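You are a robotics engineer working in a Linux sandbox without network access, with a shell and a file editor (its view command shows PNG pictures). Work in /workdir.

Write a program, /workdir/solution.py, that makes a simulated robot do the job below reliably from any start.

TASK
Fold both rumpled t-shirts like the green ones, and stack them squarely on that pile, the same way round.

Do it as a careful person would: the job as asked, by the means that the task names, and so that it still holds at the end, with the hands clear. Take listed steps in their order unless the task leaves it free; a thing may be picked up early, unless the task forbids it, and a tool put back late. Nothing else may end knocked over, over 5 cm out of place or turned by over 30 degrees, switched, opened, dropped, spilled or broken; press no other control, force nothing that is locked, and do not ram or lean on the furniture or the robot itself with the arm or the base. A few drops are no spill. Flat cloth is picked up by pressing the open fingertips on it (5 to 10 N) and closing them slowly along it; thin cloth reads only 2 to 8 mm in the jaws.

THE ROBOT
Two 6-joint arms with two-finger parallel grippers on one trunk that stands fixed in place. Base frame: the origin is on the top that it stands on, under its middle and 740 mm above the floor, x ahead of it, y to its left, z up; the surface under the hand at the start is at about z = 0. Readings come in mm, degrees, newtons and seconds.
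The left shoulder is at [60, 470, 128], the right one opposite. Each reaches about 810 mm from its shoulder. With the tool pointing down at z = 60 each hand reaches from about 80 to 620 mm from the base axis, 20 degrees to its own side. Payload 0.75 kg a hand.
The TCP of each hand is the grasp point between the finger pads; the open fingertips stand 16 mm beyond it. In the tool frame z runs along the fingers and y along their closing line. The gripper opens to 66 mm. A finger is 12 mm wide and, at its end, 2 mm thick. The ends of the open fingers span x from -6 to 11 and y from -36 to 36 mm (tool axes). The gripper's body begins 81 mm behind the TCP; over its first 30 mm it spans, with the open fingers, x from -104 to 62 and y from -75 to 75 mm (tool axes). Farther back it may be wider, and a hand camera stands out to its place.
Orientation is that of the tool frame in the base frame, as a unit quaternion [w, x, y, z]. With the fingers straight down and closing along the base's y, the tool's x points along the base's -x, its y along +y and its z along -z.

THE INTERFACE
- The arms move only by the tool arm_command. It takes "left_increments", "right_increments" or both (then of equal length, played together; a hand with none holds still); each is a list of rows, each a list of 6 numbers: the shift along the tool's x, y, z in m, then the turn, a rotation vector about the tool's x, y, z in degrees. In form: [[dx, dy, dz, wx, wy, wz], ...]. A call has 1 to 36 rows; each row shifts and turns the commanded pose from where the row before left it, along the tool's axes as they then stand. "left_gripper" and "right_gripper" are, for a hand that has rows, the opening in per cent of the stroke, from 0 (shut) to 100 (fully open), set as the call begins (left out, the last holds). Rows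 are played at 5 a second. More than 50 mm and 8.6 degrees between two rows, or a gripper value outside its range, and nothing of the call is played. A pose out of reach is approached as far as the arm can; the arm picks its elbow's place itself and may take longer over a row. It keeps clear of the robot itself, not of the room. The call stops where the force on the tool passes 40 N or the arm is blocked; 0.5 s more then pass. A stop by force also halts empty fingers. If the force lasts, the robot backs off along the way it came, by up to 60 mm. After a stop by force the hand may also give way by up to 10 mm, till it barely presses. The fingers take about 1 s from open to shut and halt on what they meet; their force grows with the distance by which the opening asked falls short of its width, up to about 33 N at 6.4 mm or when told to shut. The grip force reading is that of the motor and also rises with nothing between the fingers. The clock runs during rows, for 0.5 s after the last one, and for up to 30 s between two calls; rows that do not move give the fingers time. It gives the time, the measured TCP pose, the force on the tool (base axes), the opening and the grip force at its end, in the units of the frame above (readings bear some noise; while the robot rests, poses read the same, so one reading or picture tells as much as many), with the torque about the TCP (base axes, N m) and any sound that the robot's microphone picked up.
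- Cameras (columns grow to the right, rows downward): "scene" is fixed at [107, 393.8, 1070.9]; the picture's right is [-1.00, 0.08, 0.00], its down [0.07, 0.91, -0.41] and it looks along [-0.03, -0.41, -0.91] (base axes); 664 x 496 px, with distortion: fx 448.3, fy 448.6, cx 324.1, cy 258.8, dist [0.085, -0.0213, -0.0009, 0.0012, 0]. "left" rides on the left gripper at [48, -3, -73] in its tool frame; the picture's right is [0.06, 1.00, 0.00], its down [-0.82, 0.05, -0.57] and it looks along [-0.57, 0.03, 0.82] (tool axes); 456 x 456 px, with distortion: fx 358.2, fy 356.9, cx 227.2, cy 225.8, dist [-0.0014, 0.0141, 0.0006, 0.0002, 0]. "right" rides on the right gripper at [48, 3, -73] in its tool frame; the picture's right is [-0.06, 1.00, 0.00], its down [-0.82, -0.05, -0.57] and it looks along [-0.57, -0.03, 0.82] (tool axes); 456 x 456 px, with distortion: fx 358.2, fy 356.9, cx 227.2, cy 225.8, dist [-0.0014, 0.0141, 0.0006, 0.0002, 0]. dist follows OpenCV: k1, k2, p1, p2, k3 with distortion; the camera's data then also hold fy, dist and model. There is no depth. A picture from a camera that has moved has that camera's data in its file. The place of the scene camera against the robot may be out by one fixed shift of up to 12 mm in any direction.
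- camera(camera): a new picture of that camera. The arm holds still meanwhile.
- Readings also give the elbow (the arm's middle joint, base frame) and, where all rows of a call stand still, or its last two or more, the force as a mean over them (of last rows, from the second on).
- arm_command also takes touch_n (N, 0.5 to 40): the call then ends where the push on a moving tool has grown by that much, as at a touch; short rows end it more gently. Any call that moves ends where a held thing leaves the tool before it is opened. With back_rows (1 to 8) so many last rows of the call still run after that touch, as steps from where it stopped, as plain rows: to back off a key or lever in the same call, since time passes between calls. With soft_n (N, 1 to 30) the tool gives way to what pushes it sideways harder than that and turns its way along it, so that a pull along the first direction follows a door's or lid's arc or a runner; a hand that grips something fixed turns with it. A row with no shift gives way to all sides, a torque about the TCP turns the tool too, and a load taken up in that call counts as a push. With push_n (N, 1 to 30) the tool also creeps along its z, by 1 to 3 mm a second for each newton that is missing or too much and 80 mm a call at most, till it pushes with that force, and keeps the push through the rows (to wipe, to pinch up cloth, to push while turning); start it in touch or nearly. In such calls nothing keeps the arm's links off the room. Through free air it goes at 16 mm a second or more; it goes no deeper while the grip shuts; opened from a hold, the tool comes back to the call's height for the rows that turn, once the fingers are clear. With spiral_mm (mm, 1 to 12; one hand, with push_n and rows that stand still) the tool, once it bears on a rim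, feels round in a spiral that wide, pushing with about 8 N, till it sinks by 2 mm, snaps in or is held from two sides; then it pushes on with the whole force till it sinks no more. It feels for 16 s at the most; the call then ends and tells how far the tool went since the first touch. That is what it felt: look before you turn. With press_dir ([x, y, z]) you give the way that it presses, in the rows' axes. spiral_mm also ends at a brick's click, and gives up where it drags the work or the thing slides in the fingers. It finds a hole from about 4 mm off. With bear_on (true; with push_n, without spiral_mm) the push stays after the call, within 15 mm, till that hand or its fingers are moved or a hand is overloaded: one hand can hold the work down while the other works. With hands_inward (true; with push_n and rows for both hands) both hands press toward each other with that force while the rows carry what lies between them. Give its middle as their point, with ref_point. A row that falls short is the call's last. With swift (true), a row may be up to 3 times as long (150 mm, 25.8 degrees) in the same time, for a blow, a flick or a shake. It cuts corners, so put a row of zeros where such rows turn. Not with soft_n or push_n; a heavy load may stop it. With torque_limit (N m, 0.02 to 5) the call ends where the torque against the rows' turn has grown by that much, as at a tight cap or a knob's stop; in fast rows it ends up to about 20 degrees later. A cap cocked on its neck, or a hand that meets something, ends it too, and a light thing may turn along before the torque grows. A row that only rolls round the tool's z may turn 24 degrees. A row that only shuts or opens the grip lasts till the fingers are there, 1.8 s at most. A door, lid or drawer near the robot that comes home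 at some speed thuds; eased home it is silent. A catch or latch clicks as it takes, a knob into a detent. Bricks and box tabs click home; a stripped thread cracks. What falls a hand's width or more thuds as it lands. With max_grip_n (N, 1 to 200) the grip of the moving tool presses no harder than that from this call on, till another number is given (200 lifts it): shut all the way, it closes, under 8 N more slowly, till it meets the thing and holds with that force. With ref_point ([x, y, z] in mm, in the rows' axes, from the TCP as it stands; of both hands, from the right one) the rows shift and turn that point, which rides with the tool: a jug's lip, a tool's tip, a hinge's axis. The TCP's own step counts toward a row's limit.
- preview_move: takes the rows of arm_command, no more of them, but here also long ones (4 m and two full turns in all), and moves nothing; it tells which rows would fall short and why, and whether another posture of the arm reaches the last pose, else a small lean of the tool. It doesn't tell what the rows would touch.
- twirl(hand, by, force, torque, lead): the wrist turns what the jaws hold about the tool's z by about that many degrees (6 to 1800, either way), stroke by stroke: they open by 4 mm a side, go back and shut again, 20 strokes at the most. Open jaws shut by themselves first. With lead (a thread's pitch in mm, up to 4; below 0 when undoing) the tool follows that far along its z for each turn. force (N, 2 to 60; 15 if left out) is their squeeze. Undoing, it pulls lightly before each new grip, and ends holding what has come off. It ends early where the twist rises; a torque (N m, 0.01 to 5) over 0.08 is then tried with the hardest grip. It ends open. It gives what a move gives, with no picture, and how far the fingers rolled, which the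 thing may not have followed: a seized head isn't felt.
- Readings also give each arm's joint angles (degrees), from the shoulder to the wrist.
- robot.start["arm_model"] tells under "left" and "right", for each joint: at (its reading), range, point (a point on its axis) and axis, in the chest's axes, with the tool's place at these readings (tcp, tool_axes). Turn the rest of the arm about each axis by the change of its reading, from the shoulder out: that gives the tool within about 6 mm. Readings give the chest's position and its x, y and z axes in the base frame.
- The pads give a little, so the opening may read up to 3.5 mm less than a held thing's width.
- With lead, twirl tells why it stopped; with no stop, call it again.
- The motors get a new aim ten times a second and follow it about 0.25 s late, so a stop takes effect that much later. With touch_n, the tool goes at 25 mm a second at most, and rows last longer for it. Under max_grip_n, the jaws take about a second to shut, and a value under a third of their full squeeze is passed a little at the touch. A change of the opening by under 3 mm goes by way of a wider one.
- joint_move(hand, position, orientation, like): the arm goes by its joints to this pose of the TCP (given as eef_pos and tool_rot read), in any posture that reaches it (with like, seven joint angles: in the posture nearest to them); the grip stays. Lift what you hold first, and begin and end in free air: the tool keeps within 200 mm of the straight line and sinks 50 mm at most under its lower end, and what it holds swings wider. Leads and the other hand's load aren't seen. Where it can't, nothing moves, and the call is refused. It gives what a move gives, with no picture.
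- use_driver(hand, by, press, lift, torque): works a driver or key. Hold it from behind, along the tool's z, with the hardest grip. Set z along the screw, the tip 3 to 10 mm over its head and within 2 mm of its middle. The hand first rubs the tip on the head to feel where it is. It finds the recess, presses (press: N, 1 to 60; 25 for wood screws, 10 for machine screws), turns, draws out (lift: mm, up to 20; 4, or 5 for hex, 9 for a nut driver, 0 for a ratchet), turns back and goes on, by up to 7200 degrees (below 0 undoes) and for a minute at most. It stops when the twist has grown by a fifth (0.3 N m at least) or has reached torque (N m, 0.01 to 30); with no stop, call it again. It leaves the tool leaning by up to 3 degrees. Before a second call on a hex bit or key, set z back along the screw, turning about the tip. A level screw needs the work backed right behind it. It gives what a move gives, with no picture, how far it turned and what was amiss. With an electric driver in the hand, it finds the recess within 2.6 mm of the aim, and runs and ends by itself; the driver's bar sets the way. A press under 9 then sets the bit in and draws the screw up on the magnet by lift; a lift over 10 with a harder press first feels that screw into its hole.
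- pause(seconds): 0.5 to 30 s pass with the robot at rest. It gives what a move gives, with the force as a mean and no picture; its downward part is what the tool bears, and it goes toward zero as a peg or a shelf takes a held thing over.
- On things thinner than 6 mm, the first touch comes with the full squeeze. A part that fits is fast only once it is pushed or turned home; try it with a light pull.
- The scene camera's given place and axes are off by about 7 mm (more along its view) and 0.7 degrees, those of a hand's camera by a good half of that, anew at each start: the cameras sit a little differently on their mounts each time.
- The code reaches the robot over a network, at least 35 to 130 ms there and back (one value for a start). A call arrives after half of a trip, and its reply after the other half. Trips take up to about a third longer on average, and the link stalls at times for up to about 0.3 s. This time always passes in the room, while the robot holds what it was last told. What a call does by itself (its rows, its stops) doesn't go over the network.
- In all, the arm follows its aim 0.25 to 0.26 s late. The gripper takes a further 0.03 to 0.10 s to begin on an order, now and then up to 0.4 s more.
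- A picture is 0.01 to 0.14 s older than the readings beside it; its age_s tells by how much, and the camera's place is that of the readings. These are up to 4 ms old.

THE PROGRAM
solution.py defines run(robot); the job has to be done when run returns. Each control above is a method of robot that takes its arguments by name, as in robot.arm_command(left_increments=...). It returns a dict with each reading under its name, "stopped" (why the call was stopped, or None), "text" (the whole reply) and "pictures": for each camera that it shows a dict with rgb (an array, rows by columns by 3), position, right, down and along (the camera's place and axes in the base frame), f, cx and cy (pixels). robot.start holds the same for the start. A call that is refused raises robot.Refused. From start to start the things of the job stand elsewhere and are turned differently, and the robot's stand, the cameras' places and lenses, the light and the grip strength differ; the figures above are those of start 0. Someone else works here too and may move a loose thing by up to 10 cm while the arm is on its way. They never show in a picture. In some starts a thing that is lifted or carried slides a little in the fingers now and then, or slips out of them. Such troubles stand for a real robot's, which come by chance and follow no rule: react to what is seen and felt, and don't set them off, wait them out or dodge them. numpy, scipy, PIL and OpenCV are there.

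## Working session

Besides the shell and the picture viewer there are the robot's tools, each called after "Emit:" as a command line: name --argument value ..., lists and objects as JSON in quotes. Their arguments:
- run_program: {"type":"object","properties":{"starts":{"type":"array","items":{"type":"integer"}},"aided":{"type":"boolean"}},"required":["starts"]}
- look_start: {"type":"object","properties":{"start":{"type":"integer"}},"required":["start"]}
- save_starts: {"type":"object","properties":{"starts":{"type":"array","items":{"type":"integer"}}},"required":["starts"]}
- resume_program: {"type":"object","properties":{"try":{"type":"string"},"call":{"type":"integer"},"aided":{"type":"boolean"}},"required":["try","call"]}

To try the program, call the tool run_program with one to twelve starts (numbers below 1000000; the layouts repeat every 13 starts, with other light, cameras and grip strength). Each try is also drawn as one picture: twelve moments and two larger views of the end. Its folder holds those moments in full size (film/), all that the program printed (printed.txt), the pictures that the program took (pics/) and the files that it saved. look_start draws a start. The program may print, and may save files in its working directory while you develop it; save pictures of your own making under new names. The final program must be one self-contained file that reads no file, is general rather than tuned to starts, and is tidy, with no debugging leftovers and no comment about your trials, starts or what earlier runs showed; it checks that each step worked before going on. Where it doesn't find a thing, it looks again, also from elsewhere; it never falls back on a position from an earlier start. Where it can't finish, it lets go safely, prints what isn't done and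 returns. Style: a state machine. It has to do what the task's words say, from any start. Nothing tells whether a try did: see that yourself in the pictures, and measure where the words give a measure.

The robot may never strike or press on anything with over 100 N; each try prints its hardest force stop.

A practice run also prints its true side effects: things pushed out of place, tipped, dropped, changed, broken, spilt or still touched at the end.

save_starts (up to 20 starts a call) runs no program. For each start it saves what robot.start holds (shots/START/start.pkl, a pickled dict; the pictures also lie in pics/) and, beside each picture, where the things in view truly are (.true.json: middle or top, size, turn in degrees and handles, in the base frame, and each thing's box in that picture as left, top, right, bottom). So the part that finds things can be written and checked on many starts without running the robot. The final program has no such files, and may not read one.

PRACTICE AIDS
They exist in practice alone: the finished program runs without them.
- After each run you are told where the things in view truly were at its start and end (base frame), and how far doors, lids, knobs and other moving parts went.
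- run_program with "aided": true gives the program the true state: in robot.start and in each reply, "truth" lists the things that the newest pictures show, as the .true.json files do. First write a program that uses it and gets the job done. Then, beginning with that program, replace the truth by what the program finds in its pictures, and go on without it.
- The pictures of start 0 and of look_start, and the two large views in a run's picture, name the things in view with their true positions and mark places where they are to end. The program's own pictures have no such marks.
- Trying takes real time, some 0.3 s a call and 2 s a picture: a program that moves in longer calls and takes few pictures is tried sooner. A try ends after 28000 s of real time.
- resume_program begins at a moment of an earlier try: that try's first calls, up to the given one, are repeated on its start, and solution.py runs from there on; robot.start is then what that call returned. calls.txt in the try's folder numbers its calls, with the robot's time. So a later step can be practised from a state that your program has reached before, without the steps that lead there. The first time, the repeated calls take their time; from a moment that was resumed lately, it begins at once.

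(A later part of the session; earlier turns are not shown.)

```bash
cd /workdir && for d in runs/020_start*; do echo "== $d"; grep -E "\] (packet|stacked|bites|TIGHT|strip|pile )" $d/log.txt | grep -v "pile again" | cut -c1-260; done | tr -s ' ' | head -200
```

```text
== runs/020_start60
[ 35] pile [360.0, 294.2] 179.4 [187.2, 170.4] top 34.98 off [-9.1, -0.7] near [376.5, 296.0] map [368.5, 297.7] [-16.5, -2.0]
[ 1607] strip [228.4, -7.4] 85.45 [375.9, 162.8] 9.51 0.98 [[78.2, 84.5, 84.6, 79.0, 76.1], [-80.7, -82.2, -81.8, -79.6, -79.0]]
[ 1762] strip [223.8, -99.7] 15.35 [379.9, 159.8] 11.22 0.99 [[80.0, 82.1, 80.2, 78.8, 76.5], [-81.6, -81.9, -78.4, -78.3, -78.3]]
[ 2113] packet [287.7, -75.8] -163.02 [180.1, 167.2] 3.6 0.99 None
[ 2113] bites {'left': np.float64(37.90168667465137), 'right': np.float64(34.0)}
[ 2683] stacked [-0.7, 1.1] -8.14 [173.4, 172.1] 4.57 0.98 [[-1.1, 5.6], [-0.9, 7.1]] None
[ 5200] strip [230.1, 10.0] 85.41 [377.5, 166.8] 11.54 0.98 [[75.8, 80.2, 84.6, 85.0, 85.7], [-79.1, -82.5, -82.4, -85.7, -87.2]]
[ 5311] strip [223.9, -100.0] 15.84 [380.4, 165.2] 12.23 0.99 [[76.9, 79.8, 83.0, 85.3, 85.4], [-80.0, -82.3, -81.1, -83.9, -89.3]]
[ 5436] strip [260.7, -95.1] 17.92 [379.7, 165.4] 9.21 0.98 [[77.0, 80.2, 84.1, 85.5, 83.5], [-79.9, -81.1, -81.6, -83.4, -87.3]]
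[ 5590] strip [300.8, -89.0] 19.94 [379.1, 164.7] 9.13 0.98 [[75.6, 80.4, 82.8, 86.3, 82.3], [-80.1, -81.6, -81.2, -83.2, -84.9]]
[ 5732] strip [322.4, -82.5] 18.78 [359.8, 164.5] 24.79 0.98 [[75.6, 79.5, 83.5, 84.9, 83.3], [-80.0, -81.8, -81.6, -82.7, -86.2]]
[ 5939] packet [348.9, -52.5] -156.57 [183.9, 173.7] 12.45 0.98 None
[ 5939] bites {'left': np.float64(46.0), 'right': np.float64(34.0)}
[ 6469] stacked [8.6, 5.6] -3.7 [172.2, 178.3] 7.72 0.97 [[-11.4, -1.8], [6.8, 11.2]] None
== runs/020_start61
[ 30] pile [349.6, 287.5] 179.75 [188.1, 173.2] top 37.56 off [3.3, 10.8] near [367.1, 291.2] map [358.3, 289.1] [-17.5, -3.8]
[ 2105] strip [226.3, -0.0] 81.95 [373.2, 170.1] 10.44 0.98 [[85.1, 85.5, 85.4, 84.4, 84.4], [-81.3, -87.6, -88.3, -83.8, -83.4]]
[ 2275] strip [228.2, -115.8] 15.59 [375.8, 167.6] 12.0 0.98 [[83.7, 84.0, 85.8, 84.4, 80.1], [-81.7, -87.8, -86.5, -81.8, -82.5]]
[ 2596] packet [287.1, -109.2] -162.21 [176.5, 168.7] 4.43 0.97 None
[ 2596] bites {'left': np.float64(34.0), 'right': np.float64(34.493158315866985)}
[ 3131] stacked [-1.6, 0.0] -4.47 [170.5, 173.0] 11.74 0.93 [[-4.4, 2.5], [-4.6, 7.9]] is not folded square
[ 4418] strip [233.2, -25.3] 86.97 [371.1, 174.6] 12.76 0.98 [[83.0, 85.2, 87.5, 87.7, 92.9], [-75.4, -83.2, -89.0, -88.8, -89.7]]
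[ 4517] strip [224.6, -117.8] 16.66 [373.2, 172.0] 12.41 0.98 [[83.0, 84.8, 84.8, 87.4, 93.0], [-76.4, -83.4, -86.8, -85.6, -89.4]]
[ 4811] packet [280.6, -87.8] -164.28 [178.5, 170.4] 5.4 0.99 None
[ 4811] bites {'left': np.float64(34.0), 'right': np.float64(34.0)}
[ 5273] stacked [-5.7, 6.5] -1.51 [174.7, 174.1] 10.82 0.95 [[-0.2, -3.5], [-10.1, 11.9]] None
[ 6973] strip [227.1, 14.7] 79.19 [367.3, 177.6] 12.88 0.97 [[83.1, 88.2, 90.7, 90.0, 88.3], [-87.1, -87.1, -92.8, -91.2, -84.6]]
[ 7091] strip [230.2, -113.9] 16.13 [373.3, 174.7] 12.63 0.98 [[83.5, 87.9, 89.3, 89.3, 87.2], [-88.2, -86.0, -89.9, -88.7, -84.3]]
[ 7289] packet [280.9, -90.8] -158.96 [181.1, 180.1] 5.01 0.98 None
[ 7289] bites {'left': np.float64(34.0), 'right': np.float64(35.55351842427678)}
[ 7683] stacked [-8.4, 4.9] -0.8 [173.6, 180.0] 13.59 0.96 [[3.5, 1.1], [-10.0, 9.8]] None
== runs/020_start62
[ 31] pile [353.0, 302.7] 178.06 [188.2, 171.9] top 36.47 off [-3.7, -7.6] near [370.4, 303.3] map [383.8, 293.8] [-17.4, -1.2]
[ 2515] strip [239.9, 3.3] 83.51 [368.4, 164.3] 10.23 0.98 [[82.4, 83.4, 82.3, 81.9, 80.3], [-81.1, -83.8, -84.9, -82.0, -77.2]]
[ 2634] strip [241.9, -109.7] 15.24 [376.0, 163.4] 10.46 0.99 [[81.5, 83.8, 81.2, 80.9, 79.2], [-84.8, -82.1, -80.9, -80.1, -80.5]]
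[ 2741] strip [276.3, -106.0] 16.62 [375.6, 164.6] 9.64 0.98 [[82.4, 84.8, 82.3, 81.6, 76.7], [-84.8, -83.6, -83.4, -79.7, -79.6]]
[ 2867] strip [300.6, -104.9] 18.33 [374.5, 164.4] 10.94 0.98 [[81.6, 85.0, 82.6, 80.8, 75.9], [-86.0, -83.9, -81.9, -81.1, -78.4]]
[ 3059] packet [342.2, -82.1] -158.51 [179.5, 170.5] 7.66 0.98 None
[ 3059] bites {'left': np.float64(34.0), 'right': np.float64(34.0)}
[ 3444] stacked [2.4, 4.7] -5.05 [169.1, 174.5] 11.17 0.98 [[-9.0, -2.3], [-3.4, 11.6]] is not the size of the green ones
[ 6514] strip [248.6, 2.9] 83.28 [374.1, 171.8] 12.03 0.98 [[86.9, 89.4, 85.3, 84.7, 81.8], [-89.2, -87.7, -84.3, -82.9, -83.9]]
[ 6594] strip [247.9, -112.5] 16.78 [377.3, 171.4] 10.79 0.98 [[88.8, 86.8, 85.1, 83.7, 81.7], [-90.9, -89.3, -84.2, -83.4, -82.9]]
[ 6855] packet [280.8, -80.9] -151.42 [181.2, 180.2] 11.28 0.98 None
[ 6855] bites {'left': np.float64(35.64182281566591), 'right': np.float64(34.0)}
[ 7266] stacked [-2.0, 7.5] -4.77 [174.7, 178.4] 13.36 0.98 [[-1.6, -3.5], [-3.1, 15.2]] None
== runs/020_start63
[ 28] pile [349.6, 297.9] 179.04 [187.2, 172.4] top 35.66 off [4.2, 1.3] near [367.7, 300.2] map [371.2, 309.1] [-18.0, -2.6]
[ 1804] strip [228.8, 6.7] 90.46 [367.5, 181.8] 10.81 0.97 [[90.1, 93.5, 92.8, 88.2, 79.7], [-93.9, -92.6, -91.2, -89.9, -86.3]]
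[ 1937] strip [232.6, -110.8] 17.42 [375.0, 184.1] 10.33 0.97 [[93.0, 94.4, 93.3, 89.0, 81.2], [-95.6, -97.3, -90.8, -88.2, -87.1]]
[ 2211] packet [281.4, -94.4] -164.86 [187.3, 191.2] 14.93 0.96 None
[ 2211] bites {'left': np.float64(34.0), 'right': np.float64(34.0)}
[ 2783] stacked [2.0, 11.1] -5.1 [181.1, 193.4] 20.91 0.97 [[-2.1, 2.7], [5.9, 27.7]] does not lie squarely on the pile
[ 4696] strip [234.6, 3.0] 86.85 [375.8, 169.7] 12.33 0.96 [[70.0, 80.4, 84.6, 89.2, 90.5], [-76.4, -80.1, -85.4, -88.9, -88.1]]
[ 4827] strip [231.2, -109.3] 16.12 [381.8, 166.8] 12.16 0.96 [[67.4, 78.7, 83.1, 85.9, 92.0], [-79.0, -79.0, -83.3, -86.9, -88.5]]
[ 5076] packet [273.0, -90.4] -158.19 [185.9, 178.4] 9.52 0.97 None
[ 5076] bites {'left': np.float64(41.747917427754025), 'right': np.float64(46.0)}
[ 5536] stacked [-4.2, -1.8] 3.06 [188.6, 191.9] 14.73 0.95 [[9.0, 14.0], [3.4, 9.7]] None
[ 7221] strip [243.6, -4.5] 85.93 [377.4, 173.6] 10.37 0.97 [[76.6, 86.3, 87.9, 87.2, 83.9], [-72.2, -88.2, -86.9, -87.2, -86.9]]
[ 7312] strip [230.3, -113.3] 17.04 [381.8, 170.6] 12.21 0.98 [[77.2, 87.3, 88.0, 86.2, 83.1], [-80.4, -88.0, -86.0, -84.6, -85.7]]
[ 7402] strip [270.5, -91.5] 15.76 [378.4, 173.1] 12.95 0.98 [[80.7, 88.4, 87.9, 87.0, 81.4], [-83.3, -89.1, -87.7, -85.8, -86.7]]
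[ 7546] packet [315.9, -90.6] -163.17 [183.8, 179.4] 13.12 0.98 None
[ 7546] bites {'left': np.float64(35.827407670686725), 'right': np.float64(43.23406859955945)}
[ 7896] stacked [2.0, 5.7] -3.9 [181.2, 184.2] 14.18 0.96 [[0.1, -0.1], [2.9, 17.8]] None
== runs/020_start64
[ 34] pile [347.6, 312.6] -177.3 [185.6, 167.6] top 36.67 off [7.2, -21.5] near [366.3, 313.1] map [376.1, 291.0] [-18.7, 0.4]
[ 4452] strip [240.1, 0.1] 86.04 [373.3, 165.6] 11.54 0.99 [[85.5, 81.0, 84.2, 82.0, 78.2], [-83.3, -85.5, -80.2, -80.7, -80.5]]
[ 4583] strip [232.3, -126.5] 17.25 [377.2, 162.6] 14.41 0.98 [[82.7, 81.2, 83.3, 80.6, 77.4], [-84.9, -83.4, -78.6, -78.2, -81.3]]
[ 4849] packet [271.0, -104.4] -155.58 [182.7, 170.7] 5.74 0.98 does not show its front in the middle
[ 6291] strip [236.4, -4.5] 81.64 [374.7, 171.6] 9.36 0.97 [[66.3, 82.1, 88.9, 91.0, 85.5], [-79.4, -84.5, -87.0, -86.9, -88.1]]
[ 6392] strip [232.7, -126.0] 17.01 [377.8, 171.0] 9.58 0.96 [[67.7, 79.7, 86.9, 89.4, 88.5], [-81.7, -85.2, -85.3, -86.3, -89.9]]
[ 6528] packet [274.2, -100.6] -156.81 [181.3, 174.2] 5.12 0.98 None
[ 6528] bites {'left': np.float64(39.49576261173316), 'right': np.float64(36.55581817140879)}
[ 6841] stacked [-9.7, -8.9] -1.36 [168.2, 178.9] 11.84 0.96 [[2.6, 16.0], [-15.0, -0.3]] None
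[ 7927] strip [230.9, 4.2] 82.55 [375.8, 177.6] 10.36 0.97 [[90.8, 93.2, 90.0, 82.2, 73.9], [-95.0, -90.6, -88.2, -85.7, -85.4]]
[ 7998] strip [233.3, -126.2] 16.94 [377.6, 176.4] 10.23 0.97 [[89.3, 92.6, 90.4, 81.0, 73.9], [-95.9, -90.7, -86.8, -85.8, -86.3]]
[ 8145] packet [282.9, -101.5] -159.49 [183.7, 194.3] 5.06 0.98 is not the size of the green ones
== runs/020_start65
[ 33] pile [348.0, 289.8] -177.19 [187.8, 172.5] top 37.87 off [1.7, 8.1] near [365.4, 294.4] map [359.6, 304.3] [-17.6, -3.7]
[ 1797] strip [238.4, 14.7] 87.48 [370.3, 180.6] 15.83 0.95 [[67.5, 85.1, 90.6, 98.2, 100.8], [-80.8, -89.2, -89.8, -92.1, -99.5]]
[ 1951] strip [224.8, -97.6] 16.53 [373.1, 179.2] 20.35 0.95 [[64.9, 80.8, 91.0, 102.0, 105.2], [-80.2, -88.1, -89.2, -91.7, -97.5]]
[ 2210] packet [258.6, -59.5] -160.59 [177.4, 226.5] 13.65 0.92 is not the size of the green ones
[ 3621] strip [227.0, 30.2] 85.13 [366.1, 182.8] 15.41 0.96 [[86.1, 90.7, 89.5, 94.3, 99.6], [-70.6, -88.4, -91.5, -94.7, -95.4]]
[ 3787] strip [221.0, -99.5] 15.55 [375.8, 179.4] 14.39 0.97 [[82.2, 85.8, 88.0, 95.1, 100.8], [-75.2, -87.3, -89.5, -92.6, -96.2]]
[ 4017] packet [277.0, -95.4] -167.47 [185.0, 191.8] 8.09 0.96 None
[ 4017] bites {'left': np.float64(41.06340545212301), 'right': np.float64(46.0)}
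[ 4344] stacked [-13.2, -0.3] 2.38 [186.8, 188.1] 10.94 0.94 [[20.2, 8.1], [-7.1, 10.2]] is not folded square
[ 5968] strip [219.2, 15.5] 83.8 [369.8, 174.3] 11.41 0.99 [[84.7, 87.4, 87.6, 88.8, 86.6], [-84.9, -88.0, -87.5, -86.6, -86.5]]
[ 6066] strip [226.3, -102.1] 17.56 [372.2, 173.9] 12.63 0.99 [[85.0, 87.6, 86.8, 88.1, 84.6], [-88.9, -87.7, -88.3, -85.9, -86.2]]
[ 6322] packet [280.1, -64.9] -163.22 [180.3, 179.3] 4.79 0.97 None
[ 6322] bites {'left': np.float64(34.71391426537926), 'right': np.float64(34.0)}
[ 6672] stacked [-5.2, 6.8] 0.83 [174.0, 183.1] 6.09 0.96 [[0.9, -0.4], [-9.0, 13.3]] None
[ 8066] strip [238.9, 12.3] 88.38 [371.7, 169.4] 7.71 0.98 [[80.5, 88.7, 86.9, 81.3, 81.0], [-83.8, -87.5, -87.3, -81.0, -79.3]]
[ 8145] strip [224.4, -101.8] 17.92 [374.1, 167.4] 11.12 0.98 [[79.4, 89.0, 86.6, 81.0, 77.7], [-85.0, -86.8, -85.4, -80.9, -81.1]]
[ 8317] packet [268.3, -67.8] -163.92 [179.6, 171.4] 7.01 0.96 None
[ 8317] bites {'left': np.float64(34.0), 'right': np.float64(34.0)}
[ 8952] stacked [-2.4, 4.9] 0.8 [177.5, 167.7] 16.0 0.95 [[-0.2, -5.4], [2.6, 3.2]] None
== runs/020_start66
[ 34] pile [349.6, 305.5] 178.8 [186.7, 171.1] top 35.76 off [4.6, -5.9] near [367.6, 306.1] map [365.3, 278.6] [-18.0, -1.0]
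[ 1419] strip [252.8, -6.7] 88.76 [369.1, 161.8] 10.42 0.99 [[77.5, 79.2, 82.9, 82.6, 78.0], [-78.7, -81.0, -79.3, -79.5, -80.2]]
[ 1535] strip [219.5, -131.0] 16.8 [372.8, 160.2] 14.26 0.99 [[76.0, 81.5, 81.9, 81.0, 76.9], [-81.0, -81.2, -78.8, -78.6, -82.0]]
[ 1766] packet [272.2, -118.3] -163.49 [177.6, 168.1] 10.56 0.99 None
[ 1766] bites {'left': np.float64(37.41964885790474), 'right': np.float64(36.650516729702964)}
[ 2261] stacked [-2.8, 4.3] -5.16 [174.7, 176.6] 16.21 0.98 [[0.5, 0.8], [-3.6, 9.8]] None
[ 4428] strip [221.7, -23.2] 82.98 [377.4, 169.3] 10.55 0.99 [[85.2, 87.1, 84.7, 82.5, 83.4], [-84.9, -85.1, -85.2, -83.2, -82.3]]
[ 4516] strip [221.7, -134.2] 16.2 [381.0, 168.2] 12.68 0.99 [[83.8, 85.6, 84.2, 84.9, 81.6], [-84.1, -85.3, -83.4, -83.0, -83.2]]
[ 4835] packet [273.6, -127.1] -161.94 [182.0, 173.9] 6.3 0.98 None
[ 4835] bites {'left': np.float64(34.0), 'right': np.float64(35.95448114735507)}
[ 5353] stacked [-5.8, 0.0] 2.43 [177.1, 182.9] 8.65 0.96 [[2.9, 6.7], [-4.2, 6.1]] None
== runs/020_start67
[ 29] pile [355.4, 297.4] 177.86 [189.2, 171.8] top 35.56 off [-7.9, 1.2] near [372.1, 298.7] map [362.3, 302.0] [-16.6, -1.8]
[ 3058] strip [231.1, 7.5] 87.89 [366.4, 166.3] 11.22 0.97 [[69.4, 82.2, 83.3, 86.2, 84.4], [-88.9, -82.0, -80.8, -86.1, -91.9]]
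[ 3192] strip [220.6, -105.1] 17.48 [371.7, 164.9] 10.25 0.97 [[75.8, 82.2, 80.9, 82.9, 85.9], [-85.6, -80.5, -80.4, -82.8, -88.2]]
[ 3429] packet [265.2, -67.6] -159.64 [176.2, 172.1] 9.99 0.98 None
[ 3429] bites {'left': np.float64(42.00239273860404), 'right': np.float64(38.70014028428133)}
[ 3930] stacked [4.0, -3.4] -2.51 [167.5, 177.9] 10.44 0.99 [[-14.7, 8.7], [-0.9, 2.1]] is not the size of the green ones
[ 5325] strip [245.1, -0.4] 88.43 [377.9, 164.2] 9.29 0.98 [[76.8, 79.0, 83.2, 83.4, 86.9], [-77.2, -79.2, -83.0, -84.8, -83.2]]
[ 5470] strip [219.4, -101.3] 16.87 [377.9, 163.4] 9.82 0.98 [[74.5, 80.4, 83.2, 83.0, 86.5], [-79.9, -79.0, -82.5, -82.9, -84.4]]
[ 5720] packet [268.9, -78.0] -164.46 [182.4, 163.2] 8.16 0.98 None
[ 5720] bites {'left': np.float64(42.727575234655504), 'right': np.float64(34.0)}
[ 6109] stacked [3.2, 12.4] -4.52 [176.4, 174.5] 8.59 0.99 [[-6.4, -7.5], [0.2, 15.1]] None
[ 8150] strip [227.7, -0.7] 85.73 [376.8, 177.5] 10.98 0.97 [[80.2, 85.9, 90.0, 92.1, 92.6], [-74.6, -86.7, -88.7, -90.4, -94.4]]
[ 8238] strip [220.8, -100.5] 16.22 [377.9, 175.9] 9.99 0.98 [[79.5, 85.1, 88.6, 89.9, 94.0], [-80.7, -86.6, -87.8, -88.7, -92.6]]
== runs/020_start68
[ 27] pile [348.7, 295.8] 178.72 [187.2, 172.6] top 36.27 off [8.0, 4.7] near [367.0, 298.3] map [366.3, 300.5] [-18.2, -2.9]
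[ 1582] strip [226.8, 7.5] 87.61 [374.2, 171.4] 10.67 0.95 [[62.4, 79.7, 85.0, 88.4, 92.8], [-76.0, -84.7, -85.3, -89.8, -89.5]]
[ 1722] strip [219.5, -108.3] 15.3 [377.7, 168.2] 12.2 0.97 [[69.2, 81.4, 83.6, 86.2, 89.7], [-77.3, -82.1, -83.7, -88.0, -90.8]]
[ 2008] packet [269.5, -87.7] -162.05 [185.6, 174.4] 4.59 0.98 None
[ 2008] bites {'left': np.float64(40.81388245082202), 'right': np.float64(46.0)}
[ 2550] stacked [3.8, 0.2] -9.62 [167.8, 176.4] 12.32 0.98 [[-5.4, 11.3], [0.4, 7.6]] does not lie squarely on the pile
[ 4105] strip [230.0, -5.5] 86.95 [374.2, 168.5] 9.47 0.98 [[85.8, 84.0, 84.1, 80.6, 81.8], [-86.7, -86.2, -86.0, -84.0, -78.7]]
[ 4177] strip [221.2, -113.3] 15.73 [376.3, 166.4] 11.37 0.98 [[84.8, 84.5, 84.0, 81.3, 81.5], [-88.3, -82.5, -84.4, -83.3, -79.2]]
[ 4313] packet [272.5, -75.3] -160.97 [182.9, 170.0] 6.22 0.98 does not show its front in the middle
[ 5667] strip [233.5, -2.1] 83.34 [370.2, 168.9] 11.45 0.96 [[65.8, 79.0, 84.3, 87.7, 90.6], [-75.4, -78.7, -85.1, -85.7, -87.2]]
[ 5780] strip [218.1, -109.4] 15.08 [375.7, 164.2] 12.21 0.96 [[66.3, 76.1, 81.9, 85.3, 88.6], [-79.1, -77.3, -84.0, -84.0, -86.6]]
[ 5955] packet [274.0, -92.1] -163.13 [182.8, 168.8] 6.4 0.98 None
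[ 5955] bites {'left': np.float64(36.16034148374673), 'right': np.float64(36.05324812348057)}
[ 6388] stacked [3.1, -4.4] -5.13 [174.8, 172.4] 17.26 0.98 [[-9.1, 9.2], [2.3, 2.1]] is not folded square
[ 7848] strip [229.7, -2.5] 85.73 [376.8, 177.1] 12.47 0.97 [[86.3, 89.8, 90.2, 87.6, 82.4], [-84.3, -90.8, -92.5, -86.8, -82.4]]
[ 7928] strip [223.2, -111.6] 16.0 [378.6, 177.0] 12.93 0.97 [[88.8, 90.9, 90.0, 87.5, 81.1], [-86.5, -92.6, -91.0, -84.8, -80.7]]
[ 8006] strip [254.4, -102.2] 16.0 [374.3, 178.1] 10.54 0.97 [[89.7, 91.3, 91.0, 86.5, 80.4], [-85.0, -93.0, -92.3, -85.5, -79.2]]
== runs/020_start69
[ 31] pile [352.2, 292.1] 177.41 [187.8, 172.7] top 36.07 off [-4.4, 13.4] near [369.1, 294.8] map [358.5, 297.5] [-16.7, -3.5]
[ 2015] strip [235.7, 4.3] 84.58 [377.6, 172.8] 12.12 0.97 [[81.2, 86.2, 84.2, 88.0, 91.5], [-73.4, -86.3, -86.9, -87.3, -89.2]]
[ 2125] strip [229.9, -116.2] 17.12 [380.0, 170.5] 11.85 0.98 [[81.9, 84.3, 84.8, 87.5, 88.8], [-73.8, -83.4, -86.5, -86.6, -86.5]]
[ 2368] packet [285.8, -98.5] -163.96 [186.4, 175.6] 9.09 0.98 None
[ 2368] bites {'left': np.float64(37.61991804458573), 'right': np.float64(39.73588401289542)}
[ 2878] stacked [-4.4, 1.3] -0.68 [181.5, 177.4] 15.73 0.97 [[1.7, 2.3], [-2.2, 5.6]] None
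[ 4249] strip [235.9, 20.0] 82.5 [371.9, 167.2] 10.15 0.99 [[83.4, 82.2, 83.0, 83.5, 86.6], [-79.8, -81.5, -84.7, -84.2, -84.8]]
[ 4341] strip [232.8, -115.1] 17.45 [377.3, 164.9] 9.64 0.99 [[80.8, 81.5, 82.3, 82.4, 82.8], [-81.1, -82.9, -82.8, -82.7, -84.9]]
[ 4517] packet [286.6, -93.3] -161.61 [184.4, 177.4] 8.26 0.98 None
[ 4517] bites {'left': np.float64(34.0), 'right': np.float64(46.0)}
[ 5176] stacked [-6.1, -6.9] 1.13 [176.9, 171.8] 12.65 0.97 [[1.1, 7.2], [-4.7, -5.5]] None
== runs/020_start70
[ 33] pile [356.9, 307.2] 178.75 [186.6, 167.7] top 36.96 off [-10.4, -20.6] near [372.8, 306.3] map [361.1, 293.0] [-15.9, 0.5]
[ 3968] strip [226.6, 2.8] 85.28 [369.6, 173.7] 10.41 0.98 [[79.9, 90.6, 90.9, 87.2, 80.1], [-93.2, -88.3, -85.5, -83.4, -89.9]]
[ 4059] strip [227.0, -112.7] 19.5 [372.4, 172.6] 13.51 0.98 [[81.1, 89.8, 88.9, 84.2, 79.2], [-95.4, -88.7, -83.3, -84.0, -88.4]]
[ 4231] packet [273.1, -100.3] -157.11 [183.7, 185.8] 6.72 0.98 None
[ 4231] bites {'left': np.float64(34.0), 'right': np.float64(36.97763375086175)}
[ 4530] stacked [-4.8, -5.4] 3.54 [180.5, 190.2] 10.84 0.96 [[1.2, 21.6], [-2.9, 9.1]] None
[ 6831] strip [223.6, 19.8] 92.68 [358.7, 161.8] 14.46 0.98 [[71.0, 81.5, 81.7, 80.1, 77.3], [-81.1, -80.8, -80.5, -78.3, -82.9]]
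[ 6922] strip [224.4, -111.4] 18.96 [366.6, 158.9] 16.18 0.98 [[69.9, 82.5, 82.4, 76.6, 74.8], [-83.7, -80.1, -79.5, -75.8, -79.6]]
[ 7027] strip [229.7, -109.8] 18.91 [366.0, 160.1] 11.53 0.97 [[71.2, 83.3, 82.6, 78.1, 73.2], [-82.4, -81.2, -80.6, -78.1, -78.6]]
[ 7127] strip [252.8, -105.0] 21.36 [365.0, 159.9] 12.36 0.98 [[71.3, 83.1, 81.8, 78.0, 72.1], [-80.6, -80.8, -80.5, -78.4, -76.4]]
[ 7250] strip [272.5, -100.1] 25.92 [362.1, 160.6] 9.62 0.98 [[71.0, 82.6, 81.7, 78.2, 71.6], [-79.3, -81.1, -82.0, -78.4, -75.9]]
[ 8791] strip [240.9, 17.7] 82.74 [364.2, 163.6] 12.47 0.99 [[79.7, 81.3, 81.3, 83.4, 83.6], [-84.1, -81.7, -80.2, -83.8, -86.4]]
== runs/020_start71
[ 29] pile [353.5, 291.7] -176.59 [188.5, 172.7] top 35.96 off [-1.8, 1.0] near [370.2, 295.5] map [376.1, 288.6] [-16.9, -2.8]
[ 1889] strip [235.5, -8.5] 84.61 [371.5, 178.2] 10.72 0.98 [[79.0, 90.1, 90.0, 91.2, 87.1], [-81.6, -88.8, -89.2, -89.7, -90.0]]
[ 2021] strip [236.3, -116.1] 15.86 [374.6, 176.6] 11.77 0.98 [[78.0, 89.1, 90.0, 89.8, 87.5], [-84.1, -89.5, -86.1, -87.9, -91.1]]
[ 2339] packet [287.5, -93.7] -162.69 [181.7, 176.4] 9.61 0.97 None
[ 2339] bites {'left': np.float64(34.0), 'right': np.float64(34.0)}
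[ 2876] stacked [-6.5, 6.4] -0.25 [182.2, 183.5] 10.39 0.98 [[3.9, -0.0], [-5.7, 13.1]] None
[ 4720] strip [236.4, -0.9] 82.36 [376.4, 175.9] 14.01 0.99 [[84.2, 86.9, 87.6, 90.0, 88.1], [-83.8, -89.1, -90.6, -88.1, -86.1]]
[ 4854] strip [236.9, -116.2] 16.4 [377.8, 174.7] 11.65 0.99 [[85.3, 88.2, 87.8, 86.9, 86.5], [-86.7, -88.5, -87.4, -85.3, -86.9]]
[ 5253] packet [294.9, -102.4] -160.42 [177.2, 176.4] 4.13 0.99 None
[ 5253] bites {'left': np.float64(34.0), 'right': np.float64(36.161991405949564)}
[ 5814] stacked [-9.1, 2.8] 2.0 [169.9, 181.4] 22.14 0.96 [[-0.3, 3.3], [-1.5, 7.8]] is not folded square
```

```bash
cd /workdir && cat tools/pk.py tools/after.py; cat src/dbg.py
```

```text
# pk.py RUN STATE 'slice' size [only]: pictures taken within a state, one row per start
exec(open('/workdir/tools/lib.py').read())
import re
run,state,idx,size=sys.argv[1],sys.argv[2],eval(sys.argv[3]),int(sys.argv[4]);only=eval(sys.argv[5]) if len(sys.argv)>5 else None
C=np.array(eval(os.environ.get('C','300,120,80')),float);R=float(os.environ.get('R',330));ims=[];lab=[]
for d in rundirs(run):
    st=int(d.split('start')[-1].split('_')[0])
    if only and st not in only: continue
    groups=[];on=False
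    for l in open(d+'/log.txt'):
        if 'STATE' in l:
            on=l.split()[-1]==state
            if on: groups.append([])
        m=re.search(r'#(\d+) pic (\w+)',l)
        if m and on: groups[-1].append((int(m.group(1)),m.group(2)))
    for g in groups:
        if len(g)<2 and len(idx)>1: continue
        for i in idx:
            if i>=len(g) or -i>len(g): ims.append(np.zeros((size,size,3),np.uint8));lab.append('');continue
            n,cam=g[i];p=pickle.load(open(f'{d}/rec/{n:03d}_{cam}.pkl','rb'))['pictures'][cam];im=p['rgb'][:,:,::-1].copy()
            if cam=='scene':
                c=project(p,C);r=int(R*p['f']/((C-p['position'])@p['along']));im=cv2.getRectSubPix(im,(2*r,2*r),(float(c[0]),float(c[1])))
            ims.append(cv2.resize(im,(size,size),interpolation=cv2.INTER_CUBIC if im.shape[0]<size else cv2.INTER_AREA));lab.append(f's{st} #{n}{cam[0]}')
mont(ims,'/workdir/pics/m1.png',int(os.environ.get('COLS',len(idx))),1,lab)
# after.py RUN STATE [kw]: scene pictures before and after each execution of a state
exec(open('/workdir/tools/lib.py').read())
import re
run,state=sys.argv[1],sys.argv[2];kw=eval('dict('+(sys.argv[3] if len(sys.argv)>3 else '')+')')
only=kw.pop('only',None);cols=kw.pop('cols',8);which=kw.pop('which',(0,1));pat=kw.pop('pat',r'\] open\?');ims=[];lab=[]
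kw={**dict(res=2.6,x0=0,x1=530,y0=-330,y1=250),**kw}
for d in rundirs(run):
    st=int(d.split('start')[-1].split('_')[0])
    if only and st not in only: continue
    last=before=None;pend=False;cur=None;info=''
    for l in open(d+'/log.txt'):
        m=re.search(r'#(\d+) pic scene',l)
        if m: last=int(m.group(1))
        if 'STATE' in l:
            cur=l.split()[-1]
            if cur==state and not pend: before=last
        if cur==state and '] contact' in l: pend=True
        if 'spread hold' in l: info=' '.join(l.split('hold')[1].split()[:3])
        if pend and re.search(pat,l):
            pend=False;print(st,before,last,info,'|',l[9:].strip()[:170])
            for k in which:
                n=(before,last)[k];r=pickle.load(open(f'{d}/rec/{n:03d}_scene.pkl','rb'));ims.append(Canvas(r['pictures']['scene'],**kw).im);lab.append(f'    s{st} #{n}')
mont(ims,'/workdir/pics/m1.png',cols,1,lab)

import os, time, pickle, json
START = int(os.getcwd().split('start')[-1].split('_')[0]) if 'start' in os.getcwd() else -1
_T0 = time.time()
def log(*a):
    with open('log.txt', 'a') as f:
        print(f'[{time.time()-_T0:5.0f}]', *[np.round(x, 1).tolist() if isinstance(x, np.ndarray) else (round(float(x), 2) if isinstance(x, (float, np.floating)) else x) for x in a], file=f)
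class Spy:
    def __init__(s, r):
        s._r = r; s.start = r.start; s.Refused = r.Refused; s.n = 0; s.truth = r.start.get('truth'); s.last = r.start
        os.makedirs('rec', exist_ok=True)
        pickle.dump(r.start, open('rec/000_start.pkl', 'wb'))
    def th(s, name):
        for t in s.truth or []:
            if t['name'].startswith(name): return t
    def __getattr__(s, name):
        def f(**kw):
            r = getattr(s._r, name)(**kw); s.n += 1; s.last = {**s.last, **r}
            if r.get('truth'): s.truth = r['truth']
            if name == 'camera':
                pickle.dump(s.last, open(f"rec/{s.n:03d}_{kw['camera']}.pkl", 'wb'))
                log(f"   #{s.n} pic {kw['camera']}")
            else:
                o = {k: v for k, v in kw.items() if 'incr' not in k}
                for h in HANDS:
                    if h + '_increments' in kw:
                        log(f"   #{s.n} t={r['clock']:.1f} {h[0]} n={len(kw[h+'_increments'])} p={r[h+'_eef_pos']} F={r[h+'_contact_force']} o={r[h+'_opening']} ff={r[h+'_finger_force']}", ' '.join(f'{k}={v if not isinstance(v,float) else round(v)}' for k, v in o.items()), ('STOP ' + r['stopped'][:110]) if r['stopped'] else '')
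                ex = [l for l in r['text'].split('\n') if not l.startswith(('left_', 'right_', 'chest', 'clock', 'left joints', 'right joints', 'stopped'))]
                if ex: log('      text:', ' | '.join(ex)[:300])
            return r
        return f
def guard(f):
    def g(robot):
        import traceback
        try: f(robot)
        except Exception: log('CRASH', traceback.format_exc()); print('CRASH', traceback.format_exc()[-200:])
    return g

P = {}
RESUME = None
class _Pk(pickle.Pickler):
    def persistent_id(s, o):
        if isinstance(o, Spy): return 'robot'
        if isinstance(o, type) and globals().get(o.__name__) is o and o.__name__ != 'Rotation': return o.__name__
def dump(job, state):
    import gzip
    with gzip.open(f'rec/state_{job.robot.n:03d}.gz', 'wb', 1) as f: _Pk(f, 4).dump((job, state.__name__, job.robot.n))
def restore(robot, path):
    import gzip
    class U(pickle.Unpickler):
        def persistent_load(s, k): return robot if k == 'robot' else globals()[k]
    job, name, robot.n = U(gzip.open(path, 'rb')).load()
    robot.last = {**job.arms.reading, **robot.last}
    return job, getattr(job, P.get('state', name))
def peek(job, *cams):
    for c in cams or ('scene', 'left', 'right'): job.eyes.robot.camera(camera=c)
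_move = Arms.move
def _logged(s, ways, **k):
    c = s.clearance_on({h: np.atleast_2d(w).astype(float) for h, w in ways.items()}, k.get('swing', False))
    if c < 0: log('   TIGHT', c)
    r = _move(s, ways, **k)
    with open('lags.txt', 'a') as f:
        for h in ways: print(json.dumps([s.robot.n, h, s.sent[h].round(2).tolist(), s.measured(h).round(2).tolist(), list(s.reading[h + '_joint angles']), 'push_n' in k]), file=f)
    return r
Arms.move = _logged
```

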